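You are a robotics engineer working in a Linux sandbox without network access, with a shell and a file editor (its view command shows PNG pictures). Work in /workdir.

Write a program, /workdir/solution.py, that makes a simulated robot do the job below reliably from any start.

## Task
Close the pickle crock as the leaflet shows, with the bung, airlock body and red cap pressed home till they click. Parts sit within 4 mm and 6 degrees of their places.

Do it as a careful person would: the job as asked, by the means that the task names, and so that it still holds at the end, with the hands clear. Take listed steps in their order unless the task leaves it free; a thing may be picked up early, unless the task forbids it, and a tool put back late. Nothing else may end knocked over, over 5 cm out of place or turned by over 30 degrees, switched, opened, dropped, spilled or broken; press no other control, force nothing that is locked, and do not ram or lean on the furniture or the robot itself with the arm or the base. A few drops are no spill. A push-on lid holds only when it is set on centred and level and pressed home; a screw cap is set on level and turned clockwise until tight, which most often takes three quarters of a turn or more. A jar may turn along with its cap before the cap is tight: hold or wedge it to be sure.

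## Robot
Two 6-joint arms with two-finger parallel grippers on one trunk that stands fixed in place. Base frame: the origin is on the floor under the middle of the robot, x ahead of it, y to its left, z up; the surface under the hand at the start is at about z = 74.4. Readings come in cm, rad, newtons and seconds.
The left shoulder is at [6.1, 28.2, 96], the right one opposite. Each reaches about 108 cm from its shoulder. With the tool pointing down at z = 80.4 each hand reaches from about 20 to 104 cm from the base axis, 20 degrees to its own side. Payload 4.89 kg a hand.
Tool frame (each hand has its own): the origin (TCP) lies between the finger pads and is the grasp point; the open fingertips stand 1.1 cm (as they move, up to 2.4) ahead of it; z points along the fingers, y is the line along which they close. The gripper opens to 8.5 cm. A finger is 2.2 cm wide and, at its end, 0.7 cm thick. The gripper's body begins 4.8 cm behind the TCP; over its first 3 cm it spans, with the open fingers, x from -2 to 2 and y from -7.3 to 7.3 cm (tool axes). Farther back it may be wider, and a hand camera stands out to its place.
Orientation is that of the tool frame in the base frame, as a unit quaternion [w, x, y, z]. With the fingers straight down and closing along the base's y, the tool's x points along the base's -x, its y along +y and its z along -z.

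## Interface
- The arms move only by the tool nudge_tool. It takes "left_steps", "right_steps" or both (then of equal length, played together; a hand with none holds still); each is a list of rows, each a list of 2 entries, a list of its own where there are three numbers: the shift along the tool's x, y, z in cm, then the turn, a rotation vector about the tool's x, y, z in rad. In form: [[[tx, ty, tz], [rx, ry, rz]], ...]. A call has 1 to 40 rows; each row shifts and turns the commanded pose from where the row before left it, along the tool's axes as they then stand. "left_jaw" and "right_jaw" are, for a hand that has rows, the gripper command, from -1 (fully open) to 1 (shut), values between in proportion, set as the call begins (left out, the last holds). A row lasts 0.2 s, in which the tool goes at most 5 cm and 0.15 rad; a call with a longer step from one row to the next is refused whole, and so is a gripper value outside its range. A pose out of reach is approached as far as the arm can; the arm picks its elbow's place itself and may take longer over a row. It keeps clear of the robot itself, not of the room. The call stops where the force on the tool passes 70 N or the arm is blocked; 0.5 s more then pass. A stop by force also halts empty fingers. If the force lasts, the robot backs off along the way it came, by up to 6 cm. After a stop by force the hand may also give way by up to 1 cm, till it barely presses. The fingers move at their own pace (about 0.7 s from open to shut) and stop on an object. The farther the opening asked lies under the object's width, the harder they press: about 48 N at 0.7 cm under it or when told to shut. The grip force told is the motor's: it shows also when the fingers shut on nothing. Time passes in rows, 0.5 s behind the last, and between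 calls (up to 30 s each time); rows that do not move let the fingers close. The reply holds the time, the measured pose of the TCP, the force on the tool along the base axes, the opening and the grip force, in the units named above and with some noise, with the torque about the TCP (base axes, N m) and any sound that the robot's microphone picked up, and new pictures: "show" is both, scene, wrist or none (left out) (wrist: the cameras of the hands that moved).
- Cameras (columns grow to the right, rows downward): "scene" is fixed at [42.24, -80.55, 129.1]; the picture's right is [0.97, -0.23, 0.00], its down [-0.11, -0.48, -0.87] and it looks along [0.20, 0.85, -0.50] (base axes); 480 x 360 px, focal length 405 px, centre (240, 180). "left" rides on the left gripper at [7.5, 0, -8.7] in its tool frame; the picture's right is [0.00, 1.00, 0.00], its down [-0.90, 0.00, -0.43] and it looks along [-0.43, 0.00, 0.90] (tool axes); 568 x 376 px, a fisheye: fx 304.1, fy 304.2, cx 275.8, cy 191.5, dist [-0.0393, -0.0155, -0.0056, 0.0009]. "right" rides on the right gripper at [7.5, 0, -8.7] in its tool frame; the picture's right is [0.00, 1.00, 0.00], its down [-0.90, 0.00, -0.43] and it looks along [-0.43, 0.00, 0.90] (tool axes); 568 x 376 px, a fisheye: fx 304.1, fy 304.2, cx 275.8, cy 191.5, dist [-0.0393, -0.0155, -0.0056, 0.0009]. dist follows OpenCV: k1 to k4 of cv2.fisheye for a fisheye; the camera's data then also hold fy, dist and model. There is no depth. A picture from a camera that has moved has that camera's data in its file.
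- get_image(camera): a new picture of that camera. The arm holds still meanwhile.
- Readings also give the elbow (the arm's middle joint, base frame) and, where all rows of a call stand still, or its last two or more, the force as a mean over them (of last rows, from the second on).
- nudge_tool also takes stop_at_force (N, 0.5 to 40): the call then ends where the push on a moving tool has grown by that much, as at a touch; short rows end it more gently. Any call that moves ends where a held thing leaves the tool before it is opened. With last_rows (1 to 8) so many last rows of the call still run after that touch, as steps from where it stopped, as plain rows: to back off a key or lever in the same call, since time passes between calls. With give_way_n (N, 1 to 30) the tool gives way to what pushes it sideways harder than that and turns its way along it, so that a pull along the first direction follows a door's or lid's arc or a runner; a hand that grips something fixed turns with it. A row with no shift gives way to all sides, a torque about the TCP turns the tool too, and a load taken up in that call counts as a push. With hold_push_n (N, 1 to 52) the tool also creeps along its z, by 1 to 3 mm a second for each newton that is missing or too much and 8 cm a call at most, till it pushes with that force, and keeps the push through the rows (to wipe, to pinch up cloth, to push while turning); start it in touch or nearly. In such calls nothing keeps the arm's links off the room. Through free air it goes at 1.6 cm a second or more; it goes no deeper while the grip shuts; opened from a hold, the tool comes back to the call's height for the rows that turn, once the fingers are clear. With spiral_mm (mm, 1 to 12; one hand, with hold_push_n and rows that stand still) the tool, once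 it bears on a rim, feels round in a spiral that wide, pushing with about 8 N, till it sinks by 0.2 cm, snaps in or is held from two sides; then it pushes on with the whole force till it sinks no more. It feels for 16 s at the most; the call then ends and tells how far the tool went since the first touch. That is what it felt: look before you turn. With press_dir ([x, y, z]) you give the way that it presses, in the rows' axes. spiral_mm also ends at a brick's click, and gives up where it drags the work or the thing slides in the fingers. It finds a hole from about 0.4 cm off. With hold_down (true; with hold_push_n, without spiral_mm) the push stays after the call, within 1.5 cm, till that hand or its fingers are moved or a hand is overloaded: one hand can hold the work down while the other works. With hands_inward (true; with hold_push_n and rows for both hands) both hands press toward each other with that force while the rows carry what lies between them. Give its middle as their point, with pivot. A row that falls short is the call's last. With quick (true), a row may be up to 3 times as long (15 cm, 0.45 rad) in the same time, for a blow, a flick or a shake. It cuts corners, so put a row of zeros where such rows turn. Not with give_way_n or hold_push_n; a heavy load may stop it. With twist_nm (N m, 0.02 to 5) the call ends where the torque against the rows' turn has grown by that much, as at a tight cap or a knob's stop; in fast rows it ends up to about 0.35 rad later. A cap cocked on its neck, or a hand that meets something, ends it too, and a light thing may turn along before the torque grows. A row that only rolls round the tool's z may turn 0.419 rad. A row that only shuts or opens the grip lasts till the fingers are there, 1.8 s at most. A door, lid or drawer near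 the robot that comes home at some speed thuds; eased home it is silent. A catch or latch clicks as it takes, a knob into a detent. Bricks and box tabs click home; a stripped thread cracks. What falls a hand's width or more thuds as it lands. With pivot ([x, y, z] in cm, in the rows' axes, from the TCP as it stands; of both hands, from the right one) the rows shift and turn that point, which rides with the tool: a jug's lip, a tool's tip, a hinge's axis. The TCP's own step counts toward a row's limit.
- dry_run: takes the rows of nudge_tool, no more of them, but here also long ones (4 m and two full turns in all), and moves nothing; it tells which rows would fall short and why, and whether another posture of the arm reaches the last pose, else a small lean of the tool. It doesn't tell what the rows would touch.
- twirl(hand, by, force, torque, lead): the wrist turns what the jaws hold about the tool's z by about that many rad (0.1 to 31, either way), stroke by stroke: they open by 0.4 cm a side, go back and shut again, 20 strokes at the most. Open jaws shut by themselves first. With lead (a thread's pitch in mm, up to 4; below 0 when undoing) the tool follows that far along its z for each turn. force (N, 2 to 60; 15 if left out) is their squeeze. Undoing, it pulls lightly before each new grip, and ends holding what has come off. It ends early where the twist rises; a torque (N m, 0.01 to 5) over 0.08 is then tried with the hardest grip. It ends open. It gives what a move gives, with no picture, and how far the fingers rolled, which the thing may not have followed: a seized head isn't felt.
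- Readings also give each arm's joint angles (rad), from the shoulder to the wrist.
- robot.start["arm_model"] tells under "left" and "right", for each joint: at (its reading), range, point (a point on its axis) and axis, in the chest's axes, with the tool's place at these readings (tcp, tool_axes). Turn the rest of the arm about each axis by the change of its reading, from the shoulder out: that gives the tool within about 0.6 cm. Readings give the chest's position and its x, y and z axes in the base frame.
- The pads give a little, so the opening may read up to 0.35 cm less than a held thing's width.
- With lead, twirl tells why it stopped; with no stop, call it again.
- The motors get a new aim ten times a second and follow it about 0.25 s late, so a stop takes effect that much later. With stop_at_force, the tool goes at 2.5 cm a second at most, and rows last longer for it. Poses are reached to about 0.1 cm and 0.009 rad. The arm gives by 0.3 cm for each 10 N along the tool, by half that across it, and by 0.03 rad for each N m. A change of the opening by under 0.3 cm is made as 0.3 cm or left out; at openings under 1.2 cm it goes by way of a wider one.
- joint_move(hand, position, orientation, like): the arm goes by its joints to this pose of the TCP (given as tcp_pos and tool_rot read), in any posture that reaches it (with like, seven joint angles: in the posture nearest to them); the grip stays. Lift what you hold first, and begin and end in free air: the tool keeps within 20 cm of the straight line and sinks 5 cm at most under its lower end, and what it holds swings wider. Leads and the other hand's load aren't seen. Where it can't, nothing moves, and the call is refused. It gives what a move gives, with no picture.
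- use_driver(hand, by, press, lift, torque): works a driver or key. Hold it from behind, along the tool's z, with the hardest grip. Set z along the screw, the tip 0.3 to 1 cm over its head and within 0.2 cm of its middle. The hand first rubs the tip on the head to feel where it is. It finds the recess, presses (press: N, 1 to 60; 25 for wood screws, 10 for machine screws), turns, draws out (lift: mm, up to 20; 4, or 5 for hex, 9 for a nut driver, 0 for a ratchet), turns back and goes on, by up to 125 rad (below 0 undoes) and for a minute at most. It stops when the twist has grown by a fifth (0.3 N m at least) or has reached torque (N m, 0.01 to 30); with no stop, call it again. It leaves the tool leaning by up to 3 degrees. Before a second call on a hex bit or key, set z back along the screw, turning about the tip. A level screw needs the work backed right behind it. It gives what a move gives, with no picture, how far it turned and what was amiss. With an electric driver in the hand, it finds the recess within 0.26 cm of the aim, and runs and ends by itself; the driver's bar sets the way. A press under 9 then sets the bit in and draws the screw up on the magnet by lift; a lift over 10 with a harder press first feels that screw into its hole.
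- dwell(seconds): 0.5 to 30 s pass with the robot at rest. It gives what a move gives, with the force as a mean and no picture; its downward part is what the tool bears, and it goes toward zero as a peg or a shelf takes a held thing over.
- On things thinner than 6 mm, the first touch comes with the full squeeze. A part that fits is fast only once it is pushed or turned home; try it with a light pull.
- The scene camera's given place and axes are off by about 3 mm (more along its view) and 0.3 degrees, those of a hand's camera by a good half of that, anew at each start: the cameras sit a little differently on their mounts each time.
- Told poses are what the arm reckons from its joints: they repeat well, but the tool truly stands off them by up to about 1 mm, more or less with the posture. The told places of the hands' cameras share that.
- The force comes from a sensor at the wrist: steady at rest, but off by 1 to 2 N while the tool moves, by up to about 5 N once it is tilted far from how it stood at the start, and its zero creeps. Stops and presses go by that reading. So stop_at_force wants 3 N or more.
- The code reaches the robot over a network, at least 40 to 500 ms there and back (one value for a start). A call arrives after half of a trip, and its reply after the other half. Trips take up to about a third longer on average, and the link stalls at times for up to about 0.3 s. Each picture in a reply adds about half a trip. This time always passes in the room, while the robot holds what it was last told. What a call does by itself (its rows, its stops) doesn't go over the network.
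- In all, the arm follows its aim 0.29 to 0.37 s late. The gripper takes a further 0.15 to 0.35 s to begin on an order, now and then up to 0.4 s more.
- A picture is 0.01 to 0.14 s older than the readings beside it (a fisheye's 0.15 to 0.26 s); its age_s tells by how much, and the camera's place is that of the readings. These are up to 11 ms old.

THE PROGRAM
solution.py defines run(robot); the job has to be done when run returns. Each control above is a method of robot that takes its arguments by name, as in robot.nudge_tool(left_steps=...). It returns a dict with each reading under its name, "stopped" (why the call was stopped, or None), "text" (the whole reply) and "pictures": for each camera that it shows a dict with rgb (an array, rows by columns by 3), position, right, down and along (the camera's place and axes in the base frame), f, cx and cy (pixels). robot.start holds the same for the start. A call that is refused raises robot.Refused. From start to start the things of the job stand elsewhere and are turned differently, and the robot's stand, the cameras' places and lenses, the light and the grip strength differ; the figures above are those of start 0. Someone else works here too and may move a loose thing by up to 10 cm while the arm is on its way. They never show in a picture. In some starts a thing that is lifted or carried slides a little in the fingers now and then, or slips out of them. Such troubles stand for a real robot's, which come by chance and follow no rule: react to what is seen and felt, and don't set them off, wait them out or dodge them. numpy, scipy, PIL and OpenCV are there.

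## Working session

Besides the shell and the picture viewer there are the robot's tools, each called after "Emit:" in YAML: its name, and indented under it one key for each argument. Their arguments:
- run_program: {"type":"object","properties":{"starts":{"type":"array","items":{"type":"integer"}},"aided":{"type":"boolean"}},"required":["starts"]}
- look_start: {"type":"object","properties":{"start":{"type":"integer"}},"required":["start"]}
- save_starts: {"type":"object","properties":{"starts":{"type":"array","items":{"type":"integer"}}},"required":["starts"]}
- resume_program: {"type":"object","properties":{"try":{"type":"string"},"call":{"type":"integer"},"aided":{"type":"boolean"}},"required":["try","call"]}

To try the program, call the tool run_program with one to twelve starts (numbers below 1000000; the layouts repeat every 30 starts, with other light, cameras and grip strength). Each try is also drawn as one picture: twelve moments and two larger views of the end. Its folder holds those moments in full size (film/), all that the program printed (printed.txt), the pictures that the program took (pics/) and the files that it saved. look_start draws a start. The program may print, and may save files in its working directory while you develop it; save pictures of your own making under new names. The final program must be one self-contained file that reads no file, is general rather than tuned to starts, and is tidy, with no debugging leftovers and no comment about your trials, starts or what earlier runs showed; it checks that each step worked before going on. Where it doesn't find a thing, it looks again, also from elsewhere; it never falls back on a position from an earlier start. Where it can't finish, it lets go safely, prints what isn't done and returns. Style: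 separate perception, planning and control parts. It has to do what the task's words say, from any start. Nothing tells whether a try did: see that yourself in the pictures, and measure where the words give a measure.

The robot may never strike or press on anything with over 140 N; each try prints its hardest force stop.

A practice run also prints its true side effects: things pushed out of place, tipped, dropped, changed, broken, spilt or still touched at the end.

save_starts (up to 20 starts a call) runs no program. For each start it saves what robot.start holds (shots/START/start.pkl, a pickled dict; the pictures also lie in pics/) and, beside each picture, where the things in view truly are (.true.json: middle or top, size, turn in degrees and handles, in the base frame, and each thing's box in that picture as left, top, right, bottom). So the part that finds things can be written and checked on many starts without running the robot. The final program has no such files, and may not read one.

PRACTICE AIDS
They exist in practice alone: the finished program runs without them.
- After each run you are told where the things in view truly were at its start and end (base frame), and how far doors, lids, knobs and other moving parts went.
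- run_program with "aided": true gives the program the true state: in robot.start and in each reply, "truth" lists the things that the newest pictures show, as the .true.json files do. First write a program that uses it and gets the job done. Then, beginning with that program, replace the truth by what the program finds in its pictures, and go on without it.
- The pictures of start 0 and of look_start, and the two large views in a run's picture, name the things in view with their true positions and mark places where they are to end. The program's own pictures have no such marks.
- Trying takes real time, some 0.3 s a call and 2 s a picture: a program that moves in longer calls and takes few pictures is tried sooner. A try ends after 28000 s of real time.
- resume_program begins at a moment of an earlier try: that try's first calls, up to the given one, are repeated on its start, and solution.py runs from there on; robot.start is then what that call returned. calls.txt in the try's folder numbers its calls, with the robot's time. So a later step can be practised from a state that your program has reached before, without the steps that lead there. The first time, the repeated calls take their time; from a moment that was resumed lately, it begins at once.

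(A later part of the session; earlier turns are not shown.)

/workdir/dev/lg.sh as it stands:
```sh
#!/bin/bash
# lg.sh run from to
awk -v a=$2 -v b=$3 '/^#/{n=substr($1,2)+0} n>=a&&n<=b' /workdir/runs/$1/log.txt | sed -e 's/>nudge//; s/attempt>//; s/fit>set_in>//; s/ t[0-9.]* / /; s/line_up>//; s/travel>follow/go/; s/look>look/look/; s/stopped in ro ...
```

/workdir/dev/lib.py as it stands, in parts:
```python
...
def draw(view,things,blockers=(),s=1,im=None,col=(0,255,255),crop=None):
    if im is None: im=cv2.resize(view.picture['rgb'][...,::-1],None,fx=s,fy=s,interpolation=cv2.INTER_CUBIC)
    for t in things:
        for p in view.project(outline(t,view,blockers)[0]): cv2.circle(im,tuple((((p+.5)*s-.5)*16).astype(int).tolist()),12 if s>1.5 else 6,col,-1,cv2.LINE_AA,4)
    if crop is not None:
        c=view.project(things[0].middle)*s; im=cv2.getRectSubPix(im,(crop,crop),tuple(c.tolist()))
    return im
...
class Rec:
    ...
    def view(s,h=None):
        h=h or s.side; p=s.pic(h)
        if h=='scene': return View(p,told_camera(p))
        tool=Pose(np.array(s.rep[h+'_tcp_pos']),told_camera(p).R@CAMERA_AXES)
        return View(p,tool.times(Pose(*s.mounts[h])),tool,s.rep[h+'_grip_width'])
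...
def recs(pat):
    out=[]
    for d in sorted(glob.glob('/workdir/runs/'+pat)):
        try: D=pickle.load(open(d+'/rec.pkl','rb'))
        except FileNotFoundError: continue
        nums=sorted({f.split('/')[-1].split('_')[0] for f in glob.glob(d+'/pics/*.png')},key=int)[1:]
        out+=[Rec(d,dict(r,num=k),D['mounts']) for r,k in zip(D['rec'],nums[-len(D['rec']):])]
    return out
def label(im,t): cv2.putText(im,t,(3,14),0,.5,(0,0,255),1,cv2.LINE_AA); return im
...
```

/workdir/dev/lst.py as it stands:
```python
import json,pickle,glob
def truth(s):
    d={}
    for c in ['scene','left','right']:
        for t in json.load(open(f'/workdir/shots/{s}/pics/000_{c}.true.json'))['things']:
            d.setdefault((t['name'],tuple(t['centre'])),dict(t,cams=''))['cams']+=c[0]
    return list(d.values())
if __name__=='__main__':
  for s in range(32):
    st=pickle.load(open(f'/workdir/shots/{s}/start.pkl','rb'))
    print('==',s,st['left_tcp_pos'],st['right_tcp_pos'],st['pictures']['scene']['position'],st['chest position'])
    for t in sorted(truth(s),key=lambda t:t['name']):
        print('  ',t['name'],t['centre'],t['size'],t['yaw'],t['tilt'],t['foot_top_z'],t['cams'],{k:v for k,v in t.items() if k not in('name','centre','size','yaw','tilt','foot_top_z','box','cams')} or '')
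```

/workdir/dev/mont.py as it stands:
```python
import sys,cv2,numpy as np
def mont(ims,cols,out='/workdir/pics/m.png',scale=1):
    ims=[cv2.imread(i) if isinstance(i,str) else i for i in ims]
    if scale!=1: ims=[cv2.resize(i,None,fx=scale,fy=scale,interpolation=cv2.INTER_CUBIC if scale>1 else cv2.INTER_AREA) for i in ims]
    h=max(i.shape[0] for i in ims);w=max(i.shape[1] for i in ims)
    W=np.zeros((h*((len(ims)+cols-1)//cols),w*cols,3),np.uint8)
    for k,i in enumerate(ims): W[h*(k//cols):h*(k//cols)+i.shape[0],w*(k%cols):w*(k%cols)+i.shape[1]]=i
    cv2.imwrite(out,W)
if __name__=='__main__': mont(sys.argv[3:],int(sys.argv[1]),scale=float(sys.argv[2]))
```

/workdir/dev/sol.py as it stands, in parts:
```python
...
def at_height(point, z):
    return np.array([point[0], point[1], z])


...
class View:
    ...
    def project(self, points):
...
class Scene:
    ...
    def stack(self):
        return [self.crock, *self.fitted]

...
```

Emit:
run_program:
  starts: [102,103,104,105,106,107,108,109,110,111]

```text
start 102: the program ran to its end; ended at 489 s after 223 calls; force stops 0; side effects: none; picture: runs/027_start102/film.png
truly, at the start (base frame, cm): pickle crock middle [83.5, -18.2, 80.4], turned 78.0 degrees; brine plate middle [51.9, 11.3, 75.6], turned 36.0 degrees; crock weight middle [78.4, 18.7, 73.9], turned 166.0 degrees; crock weight middle [94.9, 13.8, 73.9], turned -125.0 degrees; crock gasket middle [78.9, 1.8, 73.5], turned -81.0 degrees; crock lid middle [81.5, -35.1, 74.5], turned -106.0 degrees; airlock float middle [70.5, -22.5, 74.7], turned -68.0 degrees; rubber bung middle [56.2, -25.8, 74.3], turned -177.0 degrees; airlock body middle [70.3, -12.2, 74.8], turned -45.0 degrees; airlock cap middle [44.2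, -37.1, 73.8], turned 156.0 degrees; airlock holder middle [66.7, -44.3, 74.3], turned -105.0 degrees
truly, at the end (base frame, cm): pickle crock middle [83.5, -18.2, 80.4], turned 78.0 degrees; crock weight middle [83.6, -18.4, 83.6], turned 151.0 degrees; crock gasket middle [83.5, -18.1, 86.5], turned -95.0 degrees; crock lid middle [83.6, -18.3, 88.4], turned -91.0 degrees; airlock float middle [83.7, -18.3, 94.0], turned -128.0 degrees; rubber bung middle [83.6, -18.3, 89.9], turned -162.0 degrees; airlock body middle [83.6, -18.3, 92.8], turned -166.0 degrees; airlock cap middle [83.6, -18.3, 96.2], turned 169.0 degrees
[#223] The crock is closed.

start 103: the program ran to its end; ended at 434 s after 186 calls; force stops 0; side effects: none; picture: runs/027_start103/film.png
truly, at the start (base frame, cm): pickle crock middle [55.3, 5.0, 81.1], turned -25.0 degrees; brine plate middle [64.7, 25.3, 76.3], turned -172.0 degrees; crock weight middle [72.3, 8.1, 74.7], turned 2.0 degrees; crock weight middle [94.9, 34.8, 74.7], turned 28.0 degrees; crock gasket middle [84.9, 19.7, 74.3], turned 164.0 degrees; crock lid middle [84.7, -0.1, 75.3], turned 150.0 degrees; airlock float middle [58.0, -32.1, 75.4], turned -130.0 degrees; rubber bung middle [58.9, -22.7, 75.1], turned 44.0 degrees; airlock body middle [59.9, -14.5, 75.6], turned -52.0 degrees; airlock cap middle [80.6, -17.1, 74.5], turned -27.0 degrees; airlock holder middle [66.8, -25.0, 75.0], turned -102.0 degrees
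truly, at the end (base frame, cm): pickle crock middle [55.3, 5.0, 81.1], turned -25.0 degrees; crock lid middle [55.5, 4.9, 89.2], turned 135.0 degrees; airlock float middle [55.5, 4.9, 94.8], turned -106.0 degrees; rubber bung middle [55.5, 4.9, 90.7], turned 29.0 degrees; airlock body middle [55.5, 5.0, 93.6], turned 164.0 degrees; airlock cap middle [55.5, 5.0, 97.0], turned -12.0 degrees
[#140] the fingers did not get hold of the float.
[#186] The crock is closed.

start 104: the program ran to its end; ended at 438 s after 196 calls; force stops 0; side effects: none; picture: runs/027_start104/film.png
truly, at the start (base frame, cm): pickle crock middle [53.1, 4.3, 81.1], turned -65.0 degrees; brine plate middle [61.4, 25.5, 76.3], turned -25.0 degrees; crock weight middle [57.3, 39.5, 74.6], turned -102.0 degrees; crock weight middle [68.2, 40.4, 74.6], turned -48.0 degrees; crock gasket middle [82.0, 17.1, 74.2], turned -70.0 degrees; crock lid middle [88.6, -18.3, 75.2], turned -170.0 degrees; airlock float middle [65.3, -15.1, 75.4], turned -87.0 degrees; rubber bung middle [91.7, 1.1, 75.0], turned -101.0 degrees; airlock body middle [78.7, 4.8, 75.5], turned 101.0 degrees; airlock cap middle [70.4, -7.9, 74.5], turned -32.0 degrees
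truly, at the end (base frame, cm): pickle crock middle [53.1, 4.3, 81.1], turned -65.0 degrees; brine plate middle [53.2, 4.3, 83.8], turned -54.0 degrees; crock weight middle [53.2, 4.3, 82.6], turned -147.0 degrees; crock weight middle [53.2, 4.4, 84.3], turned -93.0 degrees; crock gasket middle [53.1, 4.5, 87.2], turned -85.0 degrees; crock lid middle [53.1, 4.4, 89.1], turned -140.0 degrees; airlock float middle [53.1, 4.4, 94.7], turned -69.0 degrees; rubber bung middle [53.1, 4.4, 90.6], turned -115.0 degrees; airlock body middle [53.1, 4.4, 93.5], turned 14.0 degrees; airlock cap middle [53.1, 4.4, 96.9], turned -17.0 degrees
[#196] The crock is closed.

start 105: the program ran to its end; ended at 442 s after 188 calls; force stops 0; side effects: none; picture: runs/027_start105/film.png
truly, at the start (base frame, cm): pickle crock middle [70.1, -23.1, 81.4], turned -99.0 degrees; brine plate middle [57.8, -2.5, 76.6], turned 159.0 degrees; crock weight middle [63.6, 14.9, 75.0], turned -147.0 degrees; crock weight middle [78.0, 7.0, 75.0], turned 88.0 degrees; crock gasket middle [84.3, -7.8, 74.6], turned -99.0 degrees; crock lid middle [78.0, -45.6, 75.6], turned -94.0 degrees; airlock float middle [56.8, -32.7, 75.7], turned 8.0 degrees; rubber bung middle [49.6, -22.4, 75.4], turned -118.0 degrees; airlock body middle [48.0, -32.1, 75.9], turned -168.0 degrees; airlock cap middle [36.2, -38.9, 74.8], turned 115.0 degrees; airlock holder middle [63.0, -53.8, 75.3], turned -103.0 degrees
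truly, at the end (base frame, cm): pickle crock middle [70.2, -23.1, 81.4], turned -99.0 degrees; brine plate middle [70.2, -23.1, 84.1], turned 129.0 degrees; crock weight middle [70.3, -23.1, 84.7], turned -176.0 degrees; crock gasket middle [70.2, -23.0, 87.6], turned -101.0 degrees; crock lid middle [70.2, -23.1, 89.5], turned -79.0 degrees; airlock float middle [70.2, -23.1, 95.1], turned 9.0 degrees; rubber bung middle [70.2, -23.1, 91.0], turned -134.0 degrees; airlock body middle [70.2, -23.1, 93.9], turned -166.0 degrees; airlock cap middle [70.2, -23.1, 97.3], turned 131.0 degrees
[#60] the gasket slipped out of the fingers.
[#61] the right hand did not get where it was sent (stopped in row 1 (right hand): the held thing left the tool; the commanded pose is now the measured one).
[#188] The crock is closed.

start 106: the program ran to its end; ended at 357 s after 162 calls; force stops 0; side effects: none; picture: runs/027_start106/film.png
truly, at the start (base frame, cm): pickle crock middle [61.5, 8.4, 80.8], turned -115.0 degrees; brine plate middle [83.2, 5.2, 76.0], turned -90.0 degrees; crock weight middle [63.1, 31.6, 74.4], turned -51.0 degrees; crock weight middle [90.2, 31.5, 74.4], turned 77.0 degrees; crock gasket middle [84.1, 19.9, 74.0], turned -97.0 degrees; crock lid middle [74.1, -12.5, 75.0], turned -8.0 degrees; airlock float middle [51.4, -7.4, 75.1], turned 145.0 degrees; rubber bung middle [40.0, -19.3, 74.8], turned 15.0 degrees; airlock body middle [57.1, -27.7, 75.3], turned -49.0 degrees; airlock cap middle [60.3, -10.3, 74.2], turned -54.0 degrees; airlock holder middle [68.2, -29.5, 74.7], turned -96.0 degrees
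truly, at the end (base frame, cm): pickle crock middle [61.6, 8.4, 80.8], turned -115.0 degrees; brine plate middle [61.6, 8.2, 83.5], turned -91.0 degrees; crock weight middle [61.6, 8.1, 84.1], turned 47.0 degrees; crock lid middle [61.6, 8.3, 88.9], turned 7.0 degrees; airlock float middle [61.7, 8.3, 94.4], turned 146.0 degrees; rubber bung middle [61.6, 8.3, 90.4], turned 30.0 degrees; airlock body middle [61.6, 8.3, 93.2], turned -137.0 degrees; airlock cap middle [61.6, 8.3, 96.7], turned -39.0 degrees
[#162] The crock is closed.

start 107: the program ran to its end; ended at 541 s after 214 calls; force stops 0; side effects: none; picture: runs/027_start107/film.png
truly, at the start (base frame, cm): pickle crock middle [63.4, -0.7, 81.3], turned 170.0 degrees; brine plate middle [54.2, 21.6, 76.5], turned 55.0 degrees; crock weight middle [83.7, 18.3, 74.9], turned 14.0 degrees; crock weight middle [82.5, 30.0, 74.9], turned 54.0 degrees; crock gasket middle [79.7, -1.6, 74.5], turned 84.0 degrees; crock lid middle [70.1, -23.8, 75.5], turned -95.0 degrees; airlock float middle [62.6, -11.9, 75.6], turned 98.0 degrees; rubber bung middle [45.7, -24.4, 75.3], turned -16.0 degrees; airlock body middle [84.6, -16.5, 75.8], turned -24.0 degrees; airlock cap middle [80.5, -34.3, 74.7], turned -164.0 degrees; airlock holder middle [64.4, -41.2, 75.2], turned -98.0 degrees
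truly, at the end (base frame, cm): pickle crock middle [63.4, -0.7, 81.3], turned 170.0 degrees; brine plate middle [63.6, -0.7, 84.0], turned 37.0 degrees; crock weight middle [63.6, -0.8, 84.6], turned -45.0 degrees; crock weight middle [63.6, -0.6, 82.9], turned 10.0 degrees; crock gasket middle [63.4, -0.6, 87.5], turned 84.0 degrees; crock lid middle [63.5, -0.7, 89.4], turned -65.0 degrees; airlock float middle [63.5, -0.8, 94.9], turned 111.0 degrees; rubber bung middle [63.5, -0.7, 90.9], turned 15.0 degrees; airlock body middle [63.5, -0.7, 93.7], turned -136.0 degrees; airlock cap middle [63.5, -0.7, 97.2], turned -134.0 degrees
[#23] the weight is no longer where it was seen.
[#214] The crock is closed.

start 108: the program ran to its end; ended at 460 s after 194 calls; force stops 0; side effects: none; picture: runs/027_start108/film.png
truly, at the start (base frame, cm): pickle crock middle [74.2, 13.8, 81.4], turned 97.0 degrees; brine plate middle [52.4, 15.6, 76.6], turned -75.0 degrees; crock weight middle [62.8, 55.9, 75.0], turned 113.0 degrees; crock weight middle [57.3, 36.4, 75.0], turned 1.0 degrees; crock gasket middle [71.5, 40.1, 74.6], turned -6.0 degrees; crock lid middle [83.5, -1.2, 75.6], turned -81.0 degrees; airlock float middle [65.3, -17.3, 75.7], turned 11.0 degrees; rubber bung middle [61.9, 18.1, 75.4], turned 21.0 degrees; airlock body middle [88.0, -15.3, 75.9], turned -10.0 degrees; airlock cap middle [52.6, -1.7, 74.8], turned 31.0 degrees; airlock holder middle [75.6, -15.6, 75.3], turned -81.0 degrees; crock leaflet middle [102.0, 21.8, 87.4], turned -79.0 degrees
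truly, at the end (base frame, cm): pickle crock middle [74.2, 13.8, 81.4], turned 97.0 degrees; crock gasket middle [74.1, 13.7, 87.6], turned -22.0 degrees; crock lid middle [74.3, 13.8, 89.5], turned -81.0 degrees; rubber bung middle [74.3, 13.8, 91.0], turned 63.0 degrees; airlock body middle [74.3, 13.8, 93.8], turned -136.0 degrees; airlock cap middle [74.3, 13.8, 97.3], turned 46.0 degrees
[#7] the brine plate is no longer where it was seen.
[#194] The crock is closed.

start 109: the program ran to its end; ended at 503 s after 182 calls; force stops 0; side effects: none; picture: runs/027_start109/film.png
truly, at the start (base frame, cm): pickle crock middle [80.6, -2.8, 81.4], turned -93.0 degrees; brine plate middle [75.0, 18.0, 76.6], turned -144.0 degrees; crock weight middle [52.3, 17.3, 74.9], turned 6.0 degrees; crock weight middle [75.2, 35.1, 74.9], turned -101.0 degrees; crock gasket middle [91.8, 14.5, 74.5], turned -11.0 degrees; crock lid middle [94.4, -22.7, 75.5], turned -91.0 degrees; airlock float middle [53.2, -17.2, 75.7], turned 58.0 degrees; rubber bung middle [60.3, -9.1, 75.3], turned -136.0 degrees; airlock body middle [61.1, -17.9, 75.8], turned -167.0 degrees; airlock cap middle [75.6, -19.1, 74.8], turned -27.0 degrees; airlock holder middle [80.5, -33.9, 75.3], turned -90.0 degrees
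truly, at the end (base frame, cm): pickle crock middle [80.7, -2.8, 81.4], turned -93.0 degrees; brine plate middle [80.6, -2.7, 84.1], turned -27.0 degrees; crock weight middle [80.6, -2.7, 82.9], turned 5.0 degrees; crock weight middle [80.6, -2.7, 84.6], turned -116.0 degrees; crock gasket middle [80.6, -2.7, 87.5], turned -26.0 degrees; crock lid middle [80.8, -2.7, 89.4], turned -76.0 degrees; airlock float middle [80.8, -2.7, 95.0], turned 60.0 degrees; rubber bung middle [80.8, -2.7, 90.9], turned -166.0 degrees; airlock body middle [80.8, -2.7, 93.8], turned -151.0 degrees; airlock cap middle [80.8, -2.7, 97.2], turned -28.0 degrees
[#59] the gasket slipped out of the fingers.
[#182] The crock is closed.

start 110: the program ran to its end; ended at 375 s after 163 calls; force stops 0; side effects: none; picture: runs/027_start110/film.png
truly, at the start (base frame, cm): pickle crock middle [67.0, 4.4, 80.9], turned 104.0 degrees; brine plate middle [50.7, 24.6, 76.1], turned -22.0 degrees; crock weight middle [63.6, 29.5, 74.4], turned -85.0 degrees; crock weight middle [52.4, 38.2, 74.4], turned -174.0 degrees; crock gasket middle [79.5, 34.2, 74.0], turned 5.0 degrees; crock lid middle [72.2, -16.9, 75.0], turned -81.0 degrees; airlock float middle [57.5, -14.7, 75.2], turned 9.0 degrees; rubber bung middle [45.2, 1.1, 74.8], turned 47.0 degrees; airlock body middle [49.9, -34.3, 75.4], turned -43.0 degrees; airlock cap middle [43.7, -19.1, 74.3], turned -154.0 degrees; airlock holder middle [61.3, -30.8, 74.8], turned -95.0 degrees
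truly, at the end (base frame, cm): pickle crock middle [67.0, 4.4, 80.9], turned 104.0 degrees; crock lid middle [67.2, 4.3, 88.9], turned -66.0 degrees; airlock float middle [67.3, 4.3, 94.5], turned 21.0 degrees; rubber bung middle [67.2, 4.3, 90.4], turned 61.0 degrees; airlock body middle [67.2, 4.3, 93.3], turned -136.0 degrees; airlock cap middle [67.2, 4.3, 96.7], turned -139.0 degrees; airlock holder middle [61.3, -30.8, 74.8], turned -95.0 degrees
[#163] The crock is closed.

start 111: the program ran to its end; ended at 359 s after 167 calls; force stops 0; side effects: none; picture: runs/027_start111/film.png
truly, at the start (base frame, cm): pickle crock middle [72.8, -14.3, 80.7], turned -105.0 degrees; brine plate middle [66.4, 3.8, 75.9], turned -121.0 degrees; crock weight middle [50.5, 5.9, 74.3], turned 20.0 degrees; crock weight middle [93.3, 15.9, 74.3], turned 43.0 degrees; crock gasket middle [83.0, 2.4, 73.9], turned -93.0 degrees; crock lid middle [82.2, -35.0, 74.9], turned -30.0 degrees; airlock float middle [55.1, -50.4, 75.0], turned 115.0 degrees; rubber bung middle [68.6, -36.9, 74.7], turned -46.0 degrees; airlock body middle [60.9, -43.6, 75.2], turned 67.0 degrees; airlock cap middle [47.3, -25.4, 74.1], turned 104.0 degrees; airlock holder middle [69.6, -47.6, 74.6], turned -95.0 degrees
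truly, at the end (base frame, cm): pickle crock middle [72.8, -14.3, 80.7], turned -105.0 degrees; brine plate middle [72.8, -14.3, 83.4], turned -136.0 degrees; crock weight middle [72.8, -14.3, 82.3], turned 5.0 degrees; crock weight middle [72.7, -14.3, 84.0], turned 28.0 degrees; crock gasket middle [72.9, -14.2, 86.9], turned -108.0 degrees; crock lid middle [72.9, -14.2, 88.8], turned -15.0 degrees; airlock float middle [73.0, -14.2, 94.4], turned 160.0 degrees; rubber bung middle [72.9, -14.2, 90.3], turned -16.0 degrees; airlock body middle [72.9, -14.2, 93.1], turned -32.0 degrees; airlock cap middle [72.9, -14.2, 96.6], turned 120.0 degrees
[#167] The crock is closed.
```

```bash
cd /workdir/dev; ./lg.sh 027_start105 58 62 150; ./lg.sh 027_start109 57 59 150; grep "on_crock float" ../runs/027*/log.txt | sed 's/.*start//; s/\/log.*off/ /' ; python - <<'E'
from lib import *
A=recs('027_start108'); ims=[]
for r in [r for r in A if r.step in('float','red cap') and 'fit>' in r.who]:
    v=r.view(); c=at_height(r.stack[0].middle,r.table+22)
    ims.append(label(cv2.getRectSubPix(draw(v,[],s=1.5),(260,260),tuple((v.project(c)*1.5).tolist())),f'{r.n} {r.step}'))
mont(ims,4)
E
```

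```text
#58 r pick>lower n12 [82.69, -1.86, 76.86] F [0.1, 0.3, 0.5] w 2.81 0.0 
#59 r pick>take n4 [82.68, -1.87, 76.87] F [0.3, 0.0, 0.8] w 1.13 36.8 
#60 r pick>rise n6 [82.69, -1.85, 82.43] F [0.3, 0.1, -0.1] w 0.36 1.6 
!!! Looking again: the gasket slipped out of the fingers.
#61 r again>park>go n22 [82.68, -1.85, 82.43] F [0.0, 0.0, -0.6] w 0.19 0.0 stopped in row 1 (right hand): the held thing left the tool; the commanded
!!! Looking again: the right hand did not get where it was sent (stopped in row 1 (right hand): the held thing left the tool; the commanded pose is no
#62 r again>park>go n22 [35.1, -38.99, 110.04] F [0.9, 0.3, -0.7] w 0.19 0.0 
#57 l pick>lower n12 [91.85, 20.62, 76.68] F [-0.3, -0.9, -0.2] w 2.76 0.1 
#58 l pick>take n4 [91.85, 20.62, 76.66] F [-0.4, -0.4, 0.7] w 1.12 48.2 
#59 l pick>rise n6 [91.84, 20.6, 82.15] F [0.3, -0.3, -0.7] w 0.15 0.1 stopped in row 6 (left hand): the held thing left the tool; the commanded pose 
!!! Looking again: the gasket slipped out of the fingers.
102 [ 0.02 -0.01 -0.04] sc0.35 col0.95
103 [0.   0.12 0.01] sc0.26 col0.98
104 [0.03 0.07 0.01] sc0.30 col0.98
105 [-0.01 -0.02  0.02] sc0.30 col0.98
106 [0.08 0.03 0.01] sc0.30 col0.98
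107 [0.05 0.04 0.01] sc0.32 col0.98
108 [0.04 0.05 0.01] sc0.31 col0.98
109 [ 0.   -0.01  0.01] sc0.29 col0.92
110 [ 0.12 -0.02 -0.04] sc0.34 col0.98
111 [ 0.04  0.02 -0.02] sc0.29 col0.98
```

Emit:
save_starts:
  starts: [300,301,302,303,304,305,306,307,308,309,310,311,312,313,314,315,316,317,318,319]

```text
shots/300: start.pkl, pics/000_scene.true.json, pics/000_right.true.json, pics/000_left.true.json
shots/301: start.pkl, pics/000_scene.true.json, pics/000_right.true.json, pics/000_left.true.json
shots/302: start.pkl, pics/000_scene.true.json, pics/000_right.true.json, pics/000_left.true.json
shots/303: start.pkl, pics/000_scene.true.json, pics/000_right.true.json, pics/000_left.true.json
shots/304: start.pkl, pics/000_scene.true.json, pics/000_right.true.json, pics/000_left.true.json
shots/305: start.pkl, pics/000_scene.true.json, pics/000_right.true.json, pics/000_left.true.json
shots/306: start.pkl, pics/000_scene.true.json, pics/000_right.true.json, pics/000_left.true.json
shots/307: start.pkl, pics/000_scene.true.json, pics/000_right.true.json, pics/000_left.true.json
shots/308: start.pkl, pics/000_scene.true.json, pics/000_right.true.json, pics/000_left.true.json
shots/309: start.pkl, pics/000_scene.true.json, pics/000_right.true.json, pics/000_left.true.json
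shots/310: start.pkl, pics/000_scene.true.json, pics/000_right.true.json, pics/000_left.true.json
shots/311: start.pkl, pics/000_scene.true.json, pics/000_right.true.json, pics/000_left.true.json
shots/312: start.pkl, pics/000_scene.true.json, pics/000_right.true.json, pics/000_left.true.json
shots/313: start.pkl, pics/000_scene.true.json, pics/000_right.true.json, pics/000_left.true.json
shots/314: start.pkl, pics/000_scene.true.json, pics/000_right.true.json, pics/000_left.true.json
shots/315: start.pkl, pics/000_scene.true.json, pics/000_right.true.json, pics/000_left.true.json
shots/316: start.pkl, pics/000_scene.true.json, pics/000_right.true.json, pics/000_left.true.json
shots/317: start.pkl, pics/000_scene.true.json, pics/000_right.true.json, pics/000_left.true.json
shots/318: start.pkl, pics/000_scene.true.json, pics/000_right.true.json, pics/000_left.true.json
shots/319: start.pkl, pics/000_scene.true.json, pics/000_right.true.json, pics/000_left.true.json
```

Emit:
save_starts:
  starts: [320,321,322,323,324,325,326,327,328,329,50001,50002,50003,50004,50005,50006,50007,50008,50009,50010]

```text
shots/320: start.pkl, pics/000_scene.true.json, pics/000_right.true.json, pics/000_left.true.json
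shots/321: start.pkl, pics/000_scene.true.json, pics/000_right.true.json, pics/000_left.true.json
shots/322: start.pkl, pics/000_scene.true.json, pics/000_right.true.json, pics/000_left.true.json
shots/323: start.pkl, pics/000_scene.true.json, pics/000_right.true.json, pics/000_left.true.json
shots/324: start.pkl, pics/000_scene.true.json, pics/000_right.true.json, pics/000_left.true.json
shots/325: start.pkl, pics/000_scene.true.json, pics/000_right.true.json, pics/000_left.true.json
shots/326: start.pkl, pics/000_scene.true.json, pics/000_right.true.json, pics/000_left.true.json
shots/327: start.pkl, pics/000_scene.true.json, pics/000_right.true.json, pics/000_left.true.json
shots/328: start.pkl, pics/000_scene.true.json, pics/000_right.true.json, pics/000_left.true.json
shots/329: start.pkl, pics/000_scene.true.json, pics/000_right.true.json, pics/000_left.true.json
shots/50001: start.pkl, pics/000_scene.true.json, pics/000_right.true.json, pics/000_left.true.json
shots/50002: start.pkl, pics/000_scene.true.json, pics/000_right.true.json, pics/000_left.true.json
shots/50003: start.pkl, pics/000_scene.true.json, pics/000_right.true.json, pics/000_left.true.json
shots/50004: start.pkl, pics/000_scene.true.json, pics/000_right.true.json, pics/000_left.true.json
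shots/50005: start.pkl, pics/000_scene.true.json, pics/000_right.true.json, pics/000_left.true.json
shots/50006: start.pkl, pics/000_scene.true.json, pics/000_right.true.json, pics/000_left.true.json
shots/50007: start.pkl, pics/000_scene.true.json, pics/000_right.true.json, pics/000_left.true.json
shots/50008: start.pkl, pics/000_scene.true.json, pics/000_right.true.json, pics/000_left.true.json
shots/50009: start.pkl, pics/000_scene.true.json, pics/000_right.true.json, pics/000_left.true.json
shots/50010: start.pkl, pics/000_scene.true.json, pics/000_right.true.json, pics/000_left.true.json
```

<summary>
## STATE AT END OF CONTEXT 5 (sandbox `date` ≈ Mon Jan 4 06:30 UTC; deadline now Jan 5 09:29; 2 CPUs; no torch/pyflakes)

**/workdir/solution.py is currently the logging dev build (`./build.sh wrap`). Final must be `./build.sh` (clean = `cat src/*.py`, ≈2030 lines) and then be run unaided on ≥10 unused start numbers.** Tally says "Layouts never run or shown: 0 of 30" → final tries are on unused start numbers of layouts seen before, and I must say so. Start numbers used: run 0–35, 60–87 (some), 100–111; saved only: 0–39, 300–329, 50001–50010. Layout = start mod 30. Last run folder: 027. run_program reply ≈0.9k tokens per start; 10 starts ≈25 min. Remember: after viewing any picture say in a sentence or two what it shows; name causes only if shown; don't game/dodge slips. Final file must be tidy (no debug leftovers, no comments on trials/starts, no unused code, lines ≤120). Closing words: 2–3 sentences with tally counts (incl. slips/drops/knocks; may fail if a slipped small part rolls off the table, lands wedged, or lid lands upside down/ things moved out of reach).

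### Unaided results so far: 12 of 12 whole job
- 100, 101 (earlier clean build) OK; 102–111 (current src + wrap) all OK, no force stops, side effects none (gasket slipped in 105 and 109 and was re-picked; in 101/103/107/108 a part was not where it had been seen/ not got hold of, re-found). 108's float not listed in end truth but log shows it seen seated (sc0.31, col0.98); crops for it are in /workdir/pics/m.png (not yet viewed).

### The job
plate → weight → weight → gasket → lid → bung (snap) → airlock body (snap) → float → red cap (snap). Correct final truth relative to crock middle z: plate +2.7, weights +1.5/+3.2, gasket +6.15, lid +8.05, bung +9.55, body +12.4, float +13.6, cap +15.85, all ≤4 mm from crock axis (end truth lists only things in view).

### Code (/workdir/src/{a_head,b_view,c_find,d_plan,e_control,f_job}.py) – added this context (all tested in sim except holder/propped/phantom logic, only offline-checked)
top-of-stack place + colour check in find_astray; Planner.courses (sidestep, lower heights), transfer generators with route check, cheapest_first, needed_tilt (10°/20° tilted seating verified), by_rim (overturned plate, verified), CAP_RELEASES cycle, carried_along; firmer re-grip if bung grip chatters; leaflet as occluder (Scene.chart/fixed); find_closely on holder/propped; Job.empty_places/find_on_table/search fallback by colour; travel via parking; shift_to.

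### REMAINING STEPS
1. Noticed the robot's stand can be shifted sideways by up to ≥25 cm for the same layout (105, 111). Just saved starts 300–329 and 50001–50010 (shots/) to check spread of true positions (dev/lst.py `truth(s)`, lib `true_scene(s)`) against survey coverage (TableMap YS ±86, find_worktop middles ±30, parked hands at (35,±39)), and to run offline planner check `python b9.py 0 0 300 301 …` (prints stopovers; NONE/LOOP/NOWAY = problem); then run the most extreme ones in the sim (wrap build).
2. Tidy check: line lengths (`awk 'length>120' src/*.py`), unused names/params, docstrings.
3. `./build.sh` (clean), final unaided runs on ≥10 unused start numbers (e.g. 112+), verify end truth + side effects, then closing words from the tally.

```bash
cd /workdir && wc -l src/*.py && cat build.sh && cat src/a_head.py src/b_view.py
```

```text
   215 src/a_head.py
   285 src/b_view.py
   488 src/c_find.py
   521 src/d_plan.py
   198 src/e_control.py
   357 src/f_job.py
  2064 total
#!/bin/bash
cd /workdir; cat src/*.py > solution.py; for f in "$@"; do cat dev/$f.py >> solution.py; done; python -c "import ast;ast.parse(open('/workdir/solution.py').read())"
"""Close the pickle crock: plate, two weights, gasket, lid, bung, airlock body, float, cap.

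Lengths are in cm, angles in rad, forces in N, all in the robot's base frame unless noted.
The file has five parts: the model of the parts, perception, planning, control and the job.
"""
from dataclasses import dataclass, replace
from functools import cached_property
from itertools import chain, cycle, product

import cv2
import numpy as np
from scipy import ndimage
from scipy.spatial.transform import Rotation

# ======================================================================================
# Model: geometry helpers, the gripper and the parts
# ======================================================================================

X, Y, UP = np.eye(3)
SIDES = {"left": 1, "right": -1}
TOOL_DOWN = np.diag([-1.0, 1.0, -1.0])
FULL_OPENING = 8.5
PAD_HALF_WIDTH = 1.1
TABLE_GUESS = 74.4
CAMERA_MOUNT = np.array([7.5, 0.0, -8.7])
CAMERA_PITCH = 0.4447
CAMERA_AXES = np.array([[0.0, 1.0, 0.0],
                        [-np.cos(CAMERA_PITCH), 0.0, -np.sin(CAMERA_PITCH)],
                        [-np.sin(CAMERA_PITCH), 0.0, np.cos(CAMERA_PITCH)]])


def norm(v):
    return np.linalg.norm(v, axis=-1)


def unit(v):
    return v / (norm(v)[..., None] + 1e-12)


def turn(rotvec):
    return Rotation.from_rotvec(rotvec).as_matrix()


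def rotvec(matrix):
    return Rotation.from_matrix(matrix).as_rotvec()


def angle_between(a, b):
    return float(np.arctan2(norm(np.cross(a, b)), a @ b))


def heading(yaw):
    return np.array([np.cos(yaw), np.sin(yaw), 0.0])


def at_height(point, z):
    return np.array([point[0], point[1], z])


def fingertip(opening):
    """How far the fingertips stand ahead of the TCP; they swing on links 5.7 cm long."""
    return np.sqrt(5.7 ** 2 - (opening / 2 - 0.65) ** 2) - 3.3


@dataclass(frozen=True, eq=False)
class Pose:
    """A frame: origin p and axes in the columns of R."""
    p: np.ndarray
    R: np.ndarray

    def outward(self, points):
        return points @ self.R.T + self.p

    def inward(self, points):
        return (points - self.p) @ self.R

    def shifted(self, shift):
        return Pose(self.p + shift, self.R)

    def turned(self, rotation, pivot):
        return Pose(pivot + rotation @ (self.p - pivot), rotation @ self.R)

    def times(self, other):
        return Pose(self.outward(other.p), self.R @ other.R)

    def inverse(self):
        return Pose(-self.p @ self.R, self.R.T)

    @property
    def axis(self):
        return self.R[:, 2]


@dataclass(frozen=True, eq=False)
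class Shape:
    """A round part: its bulk as coaxial tubes (inner radius, outer radius, from z, to z) and the
    circles (radius, z) that show as edges. Other shapes have only straight edges."""
    name: str
    colour: str = ""
    tubes: tuple = ()
    rims: tuple = ()
    edges: tuple = ()

    @cached_property
    def radius(self):
        return max(tube[1] for tube in self.tubes)

    @cached_property
    def height(self):
        return max(tube[3] for tube in self.tubes)

    @cached_property
    def waist(self):
        """How far along the axis the middle of the widest stretch lies."""
        widest = [tube for tube in self.tubes if tube[1] == self.radius]
        return (widest[0][2] + widest[-1][3]) / 2


def mirrored(edges):
    return tuple(np.array(edge) * [1, side, 1] for edge in edges for side in (1, -1))


CROCK = Shape("crock", "brown",
              ((0, 6.2, 0, 7.5), (5.4, 6.2, 7.5, 12.2), (5.6, 7.38, 12.2, 13.0), (6.95, 7.38, 13.0, 14.6)),
              ((6.2, 0.2), (5.38, 7.5), (5.4, 11.45), (6.95, 14.6), (7.38, 14.6)))
PLATE = Shape("brine plate", "white", ((0, 5.25, 0, 0.4), (0, 0.78, 0.4, 4.7), (0, 0.5, 4.7, 5.0)),
              ((5.25, 0.4), (0.78, 4.7), (0.5, 5.0)))
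WEIGHT = Shape("weight", "blue", ((1.1, 2.9, 0, 0.2), (0.88, 2.9, 0.2, 1.5), (1.1, 2.9, 1.5, 1.7)),
               ((2.9, 0), (2.9, 1.7), (0.88, 1.5), (1.1, 1.7)))
GASKET = Shape("gasket", "orange", ((5.55, 6.7, 0, 0.9),), ((5.55, 0), (6.7, 0), (5.55, 0.9), (6.7, 0.9)))
LID = Shape("lid", "brown", ((1.08, 6.7, 0, 0.7), (1.08, 2.1, 0.7, 2.7), (1.25, 2.1, 2.7, 2.9)),
            ((6.7, 0.1), (6.7, 0.7), (1.08, 2.7), (1.25, 2.9), (2.1, 2.9)))
BUNG = Shape("bung", "black", ((0.52, 0.88, 0, 0.15), (0.52, 1.02, 0.15, 1.2), (0.52, 1.7, 1.2, 2.3),
                               (0.7, 1.62, 2.3, 2.5)),
             ((0.52, 0), (0.88, 0), (1.7, 1.2), (1.69, 2.42), (0.52, 2.3)))
STEM_RADIUS = 0.5
BODY = Shape("airlock body", "glass", ((0, 0.4, 0, 0.12), (0, STEM_RADIUS, 0.12, 2.0), (0, 1.75, 2.0, 2.4),
                                       (1.45, 1.75, 2.4, 7.2)),
             ((0.4, 0), (1.76, 2.03), (1.43, 7.1), (1.75, 7.15)))
FLOAT = Shape("float", "green", ((0.8, 1.1, 0, 3.05), (0, 1.0, 3.05, 3.2)),
              ((0.8, 0), (1.09, 0), (0.99, 3.2)))
CAP = Shape("red cap", "red", ((1.8, 2.14, 0, 1.25), (0, 2.0, 1.25, 1.4)),
            ((1.8, 0), (2.14, 0), (2.14, 1.25), (2.0, 1.4)))
DISCS = (PLATE, GASKET, LID)
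HOLDER = Shape("airlock holder", "wood", ((0, 5.0, 0, 2.4),))

LEAFLET_HALF_WIDTH, LEAFLET_RUN, LEAFLET_HEIGHT = 21.0, 13.4, 26.5
LEAFLET_FRONT = np.array([-LEAFLET_HEIGHT, 0, LEAFLET_RUN]) / np.hypot(LEAFLET_HEIGHT, LEAFLET_RUN)
LEAFLET = Shape("leaflet", "paper", edges=mirrored((
    ((0, 0, 0.2), (0, LEAFLET_HALF_WIDTH, 0.2)),
    ((0, LEAFLET_HALF_WIDTH, 0.2), (LEAFLET_RUN, LEAFLET_HALF_WIDTH, LEAFLET_HEIGHT)))))

# The worktop's origin is the middle of its front edge; walls rise just beyond its left and back edges.
WORKTOP_HALF_WIDTH, WORKTOP_DEPTH, WALL_GAP = 68.0, 80.0, 2.0
WORKTOP = Shape("worktop", "teal")

# The outline of the open fingers as the hand camera sees it, in the tool frame.
FINGERS = Shape("fingers", edges=mirrored((
    ((0.472, 4.27, 1.136), (-0.728, 4.27, 1.132)),
    ((-1.128, 4.299, 0.329), (-1.128, 4.294, -2.171)),
    ((1.072, 4.35, 0.85), (1.072, 4.8, 0.86)),
    ((1.072, 4.955, 0.73), (1.072, 4.955, 0.179)),
    ((1.072, 5.315, -0.471), (1.072, 5.318, -2.471)),
    ((1.072, 5.854, -3.39), (1.072, 6.299, -3.554)),
    ((1.072, 7.555, -4.071), (1.072, 7.443, -4.969)),
)))


@dataclass(frozen=True, eq=False)
class Thing:
    """A shape at a pose whose origin is the middle of its foot."""
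    shape: Shape
    pose: Pose

    def point(self, along):
        return self.pose.p + along * self.pose.axis

    @property
    def middle(self):
        return self.point(self.shape.height / 2) if self.shape.tubes else self.pose.p

    @property
    def lean(self):
        return angle_between(self.pose.axis, UP)

    @property
    def on_its_side(self):
        return np.sin(self.lean) > 0.3

    def shifted(self, shift):
        return Thing(self.shape, self.pose.shifted(shift))

    def turned(self, rotation, pivot=None):
        return Thing(self.shape, self.pose.turned(rotation, self.middle if pivot is None else pivot))

    def flipped(self):
        return self.turned(turn(np.pi * self.pose.R[:, 0]), self.point(self.shape.waist))

    def hull(self, count=16):
        """Points on the outer rims of all tubes."""
        ring = np.array([heading(a) for a in np.linspace(0, 2 * np.pi, count, endpoint=False)])
        return self.pose.outward(np.concatenate(
            [ring * outer + UP * z for _, outer, low, high in self.shape.tubes for z in (low, high)]))

    @property
    def bottom(self):
        return self.hull(48)[:, 2].min()

    def resting(self, z):
        """The same thing raised or lowered so that it rests on the level z."""
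        return self.shifted(UP * (z - self.bottom))


def upright(shape, point, z):
    return Thing(shape, Pose(at_height(point, z), np.eye(3)))


# ======================================================================================
# Perception: cameras, edge fitting and finding things on the table
# ======================================================================================

TABLE_RGB = np.array([135.0, 158.0, 156.0])
FISHEYE_RADIUS = 0.96
FEW_POINTS = 12
CLOSE_SCORE = 0.17
NO_SHIFT = np.zeros((1, 3))


@dataclass(frozen=True, eq=False)
class View:
    """A picture with its camera's pose (axes: right, down, along) and the hand that took it."""
    picture: dict
    camera: Pose
    tool: Pose = None
    opening: float = FULL_OPENING

    def project(self, points):
        x, y, z = np.moveaxis(self.camera.inward(points), -1, 0)
        lens = self.picture
        off_axis = np.hypot(x, y) + 1e-9
        angle = np.minimum(np.arctan2(off_axis, z), 1.4)
        if lens.get("model") == "fisheye":
            scale = angle * np.polyval([*lens["dist"][::-1], 1.0], angle ** 2) / off_axis
        else:
            scale = np.tan(angle) / off_axis
        return np.stack([lens["cx"] - 0.5 + lens["f"] * scale * x,
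                         lens["cy"] - 0.5 + lens.get("fy", lens["f"]) * scale * y], -1)

    def narrowed(self, share):
        """The view in which shapes look as they do when the fingers squash them to a share of their width."""
        return replace(self, picture={**self.picture, "f": self.picture["f"] * share})

    def in_frame(self, pixels):
        rows, columns = self.picture["rgb"].shape[:2]
        centre = [self.picture["cx"], self.picture["cy"]]
        return ((pixels > 4).all(-1) & (pixels < [columns - 5, rows - 16]).all(-1)
                & (norm(pixels - centre) < FISHEYE_RADIUS * self.picture["f"]))

    def sees(self, points, blockers=()):
        """Which points lie in the picture and are hidden neither by the fingers nor by blockers."""
        pixels = self.project(points)
        seen = self.in_frame(pixels) & (sample(self.finger_mask, pixels) < 0.5)
        for blocker in blockers:
            seen &= ~hides(blocker, points, self.camera.p, grow=0.1)
        return seen

    @cached_property
    def finger_mask(self):
        mask = np.zeros(self.picture["rgb"].shape[:2], np.float32)
        if self.tool is None:
            return mask
        tip, inner = fingertip(self.opening), self.opening / 2
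        blocks = (((1.1, inner, inner + 0.7, tip), (1.1, inner, inner + 0.7, tip - 3.8)),
                  ((1.0, inner, inner + 1.2, tip - 0.9), (1.0, inner, inner + 1.2, tip - 3.8)),
                  ((1.3, inner, inner + 1.5, tip - 3.7), (1.5, inner, inner + 3.2, tip - 4.6),
                   (1.9, 0.7, 6.5, -6.5)))
        for side in (1, -1):
            for block in blocks:
                corners = np.array([[x, side * y, z] for half, near, far, z in block
                                    for x in (half, -half) for y in (near, far)])
                pixels = self.project(self.tool.outward(corners)).round().astype(np.int32)
                cv2.fillConvexPoly(mask, cv2.convexHull(pixels), 1.0)
        return cv2.dilate(mask, np.ones((7, 7), np.uint8))

    @cached_property
    def colours(self):
        """The picture, balanced so that the worktop has its usual colour."""
        rgb = self.picture["rgb"].astype(np.float32)
        pixels = rgb[::4, ::4].reshape(-1, 3)
        bright = pixels[:, 1] > 0.6 * np.percentile(pixels[:, 1], 75)
        cool = pixels[:, 0] <= 1.03 * pixels[:, 1]
        chosen = bright & cool if (bright & cool).mean() > 0.05 else bright
        return cv2.GaussianBlur(rgb * (TABLE_RGB / np.median(pixels[chosen], 0)).astype(np.float32),
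                                (0, 0), 0.7)

    @cached_property
    def tints(self):
        """The picture with its tints boosted, which brings out clear plastic."""
        r, g, b = np.moveaxis(self.colours, -1, 0)
        return cv2.GaussianBlur(np.dstack([g, 7 * (b - g), 3 * (r - 0.87 * g)]), (0, 0), 0.9)

    @cached_property
    def colour_edges(self):
        return edge_field(np.sqrt(self.colours + 12) * 24)

    @cached_property
    def tint_edges(self):
        return edge_field(self.tints)


def edge_field(image):
    """Per pixel: how clearly it lies on an edge (0 to 1) times cos and sin of twice its normal."""
    gx = cv2.Sobel(image, cv2.CV_32F, 1, 0, scale=1 / 8)
    gy = cv2.Sobel(image, cv2.CV_32F, 0, 1, scale=1 / 8)
    tensor = np.dstack([(gx * gx - gy * gy).mean(-1), 2 * (gx * gy).mean(-1)])
    strength = np.sqrt(norm(tensor))
    clarity = (strength / (cv2.dilate(strength, np.ones((5, 5), np.uint8)) + 1e-3)) ** 2
    clarity *= strength ** 2 / (strength ** 2 + 2.5 ** 2)
    return (unit(tensor) * clarity[..., None]).astype(np.float32)


def sample(image, pixels, interpolation=cv2.INTER_LINEAR):
    """Interpolated image values at an array of pixels."""
    grid = pixels.reshape(-1, pixels.shape[-2], 2).astype(np.float32)
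    if not grid.size:
        return np.zeros(pixels.shape[:-1] + image.shape[2:])
    values = cv2.remap(image, grid, None, interpolation, borderMode=cv2.BORDER_REPLICATE)
    return values.reshape(pixels.shape[:-1] + image.shape[2:])


def hides(thing, points, eye, grow=-0.03):
    """Which points the leaflet, or a round thing grown by some margin, hides from an eye."""
    start = thing.pose.inward(points)
    ray = thing.pose.inward(eye) - start
    if thing.shape is LEAFLET:
        share = -(start @ LEAFLET_FRONT) / (ray @ LEAFLET_FRONT + 1e-9)
        _, aside, up = np.moveaxis(start + share[..., None] * ray, -1, 0)
        return (share > 0) & (share < 1) & (abs(aside) < LEAFLET_HALF_WIDTH) & (up < LEAFLET_HEIGHT)
    rise = np.where(abs(ray[..., 2]) < 1e-6, 1e-6, ray[..., 2])
    a = (ray[..., :2] ** 2).sum(-1) + 1e-12
    b = (ray[..., :2] * start[..., :2]).sum(-1)
    c = (start[..., :2] ** 2).sum(-1)
    hidden = np.zeros(points.shape[:-1], bool)
    for inner, outer, low, high in thing.shape.tubes:
        ends = (np.clip((low - grow - start[..., 2]) / rise, 0, 1),
                np.clip((high + grow - start[..., 2]) / rise, 0, 1))
        first, last = np.minimum(*ends), np.maximum(*ends)
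        entry, leave, closest = ((a * t + 2 * b) * t + c for t in (first, last, np.clip(-b / a, first, last)))
        hidden |= ((last > first) & (closest < (outer + grow) ** 2)
                   & (np.maximum(entry, leave) > max(inner - grow, 0) ** 2))
    return hidden


def outline(thing, view, blockers=()):
    """Points on the visible edges of a thing and, for each, the edge's normal in the picture."""
    points, tangents = [], []
    lines = list(thing.shape.edges)
    eye = thing.pose.inward(view.camera.p)
    for _, outer, low, high in thing.shape.tubes:
        if norm(eye[:2]) > 1.2 * outer and high - low > 0.45:
            for side in (1, -1):
                spoke = outer * heading(np.arctan2(eye[1], eye[0]) + side * np.arccos(outer / norm(eye[:2])))
                lines.append((spoke + UP * low, spoke + UP * high))
    for start, end in lines:
        seen_length = norm(np.cross(end - start, unit(eye - start)))
        count = int(np.clip(3 * seen_length, 1 if thing.shape.tubes else 8, 14))
        points.append(start + (np.arange(count)[:, None] + 0.5) / count * (end - start))
        tangents.append(np.tile(unit(end - start), (count, 1)))
    for radius, z in thing.shape.rims:
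        angles = np.linspace(0, 2 * np.pi, int(32 * np.sqrt(radius)), endpoint=False)
        spokes = np.stack([np.cos(angles), np.sin(angles), 0 * angles], -1)
        points.append(radius * spokes + UP * z)
        tangents.append(np.cross(UP, spokes))
    points = thing.pose.outward(np.concatenate(points))
    tangents = np.concatenate(tangents) @ thing.pose.R.T
    if thing.shape is not FINGERS:
        seen = view.sees(points, blockers) & ~hides(thing, points, view.camera.p)
        points, tangents = points[seen], tangents[seen]
    direction = unit(view.project(points + 0.01 * tangents) - view.project(points))
    return points, direction[:, ::-1] * [1, -1]


def edge_support(thing, views, shifts, blockers=()):
    """For each shift of a thing, how many points of its outline lie on picture edges; and of how many."""
    total, count = np.zeros(len(shifts)), 0.0
    for view in views:
        points, normals = outline(thing, view, blockers)
        if len(points) < 6:
            continue
        edges = view.tint_edges if thing.shape.colour == "glass" else view.colour_edges
        field = sample(edges, view.project(points + shifts[:, None]))
        doubled = np.stack([normals[:, 0] ** 2 - normals[:, 1] ** 2, 2 * normals.prod(1)], -1)
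        along = np.maximum((field * doubled).sum(-1), 0)
        weight = np.clip((40 / norm(view.camera.p - thing.middle)) ** 2, 0.4, 1.0)
        total += weight * (along ** 3 / ((field ** 2).sum(-1) + 1e-6)).sum(1)
        count += weight * len(points)
    return total, count


def edge_scores(thing, views, shifts, blockers=()):
    """For each shift of a thing, the share (0 to 1) of its outline that lies on picture edges."""
    total, count = edge_support(thing, views, shifts, blockers)
    return total / (count + FEW_POINTS)


def edge_score(thing, views, blockers=()):
    return edge_scores(thing, views, NO_SHIFT, blockers)[0]


def grid(reach, step, first=X, second=Y):
    """Shifts on a square grid, within a circle, in the plane of two directions."""
    ticks = np.arange(-round(reach / step), round(reach / step) + 1) * step
    shifts = (ticks[:, None, None] * first + ticks[None, :, None] * second).reshape(-1, 3)
    return shifts[norm(shifts) < reach + step / 2]


def spread_out(points, gap, count):
    """The first points that keep a gap between each other."""
    chosen = []
    for point in points:
        if len(chosen) < count and all(norm(point - earlier) > gap for earlier in chosen):
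            chosen.append(point)
    return chosen


def matches(guesses, views, shifts, blockers=(), doubt=0.0):
    """Each guess, shifted so that its outline matches the pictures, best first; doubt weighs against long shifts."""
    scores = np.array([edge_scores(guess, views, shifts, blockers) for guess in guesses]) / (1 + doubt * norm(shifts))
    return [guesses[k].shifted(shifts[scores[k].argmax()]) for k in np.argsort(-scores.max(1), kind="stable")]


def best_match(guesses, views, shifts, blockers=(), doubt=0.0):
    return matches(guesses, views, shifts, blockers, doubt)[0]


def edge_offsets(image, pixels, normals, reach):
    """Along each normal: how far the nearest clear edge lies (px), and how much to trust it."""
    steps = np.arange(-reach - 1, reach + 1.01, 0.25)
    profile = sample(image, pixels[:, None] + steps[:, None] * normals[:, None], cv2.INTER_CUBIC)
    slope = norm(profile[:, 6:] - profile[:, :-6]) / 2.6
    steps = steps[4:-4]
    before, here, after = slope[:, :-2], slope[:, 1:-1], slope[:, 2:]
    peaks = np.where((here >= before) & (here > after), here, 0)
    pick = np.arange(len(pixels)), (np.sqrt(peaks) * np.exp(-(steps / reach) ** 2)).argmax(1)
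    bend = np.minimum(before[pick] - 2 * here[pick] + after[pick], -1e-6)
    offsets = steps[pick[1]] + 0.25 * np.clip((before[pick] - after[pick]) / (2 * bend), -0.5, 0.5)
    return offsets, peaks[pick] ** 2 / (peaks[pick] ** 2 + 5.0 ** 2)


def refine(thing, views, freedom, blockers=(), frame=np.eye(3), pivot=None, prior=None):
    """Fit a thing's outline to the picture edges.

    freedom holds how far it may plausibly lie from the prior: three shifts along and three
    turns about the axes of frame; a zero locks that motion.
    """
    free = np.flatnonzero(freedom)
    stiffness = np.diag(1 / np.array(freedom, float)[free] ** 2)
    pivot = thing.pose.inward(thing.middle if pivot is None else pivot)
    home = (prior or thing).pose
    for reach in (3.0, 2.5, 2.0, 2.0):
        centre = thing.pose.outward(pivot)
        rows, offsets, trust = [], [], []
        for view in views:
            points, normals = outline(thing, view, blockers)
            if len(points) < 6:
                continue
            pixels = view.project(points)
            motions = [frame[:, k] if k < 3 else np.cross(frame[:, k - 3], points - centre) for k in free]
            rows.append(np.stack([((view.project(points + 1e-3 * motion) - pixels) * normals).sum(1) / 1e-3
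                                  for motion in motions], 1))
            found = edge_offsets(view.tints if thing.shape.colour == "glass" else view.colours, pixels, normals, reach)
            offsets.append(found[0])
            trust.append(found[1])
        if not rows:
            return thing
        rows, offsets, trust = np.concatenate(rows), np.concatenate(offsets), np.concatenate(trust)
        gone = np.concatenate([(centre - home.outward(pivot)) @ frame,
                               rotvec(thing.pose.R @ home.R.T) @ frame])[free]
        step = np.zeros(6)
        for scale in (2.0, 1.2, 0.8, 0.6, 0.5):
            weighted = rows.T * (trust / (1 + ((offsets - rows @ step[free]) / scale) ** 2) ** 1.5)
            step[free] = np.linalg.solve(weighted @ rows + stiffness, weighted @ offsets - stiffness @ gone)
        thing = thing.turned(turn(frame @ step[3:]), centre).shifted(frame @ step[:3])
    return thing


def told_camera(picture):
    axes = np.array([picture["right"], picture["down"], picture["along"]], float).T
    return Pose(np.array(picture["position"], float), Rotation.from_matrix(axes).as_matrix())


def find_mount(pictures):
    """The true pose of a hand camera in its tool frame, from pictures of the open fingers."""
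    nominal, tool = Pose(CAMERA_MOUNT, CAMERA_AXES.T), Pose(np.zeros(3), np.eye(3))
    views = [View(picture, nominal, tool, FULL_OPENING) for picture in pictures]
    sight = unit(CAMERA_MOUNT)
    guesses = [Thing(FINGERS, tool.shifted(sight * depth)) for depth in np.arange(-0.75, 0.76, 0.15)]
    fingers = best_match(guesses, views[:3], grid(0.65, 0.05, Y, np.cross(Y, sight)))
    fingers = refine(fingers, views, (1, 1, 1, 5e-4, 5e-4, 5e-4), pivot=CAMERA_MOUNT)
    return fingers.pose.inverse().times(nominal)
```

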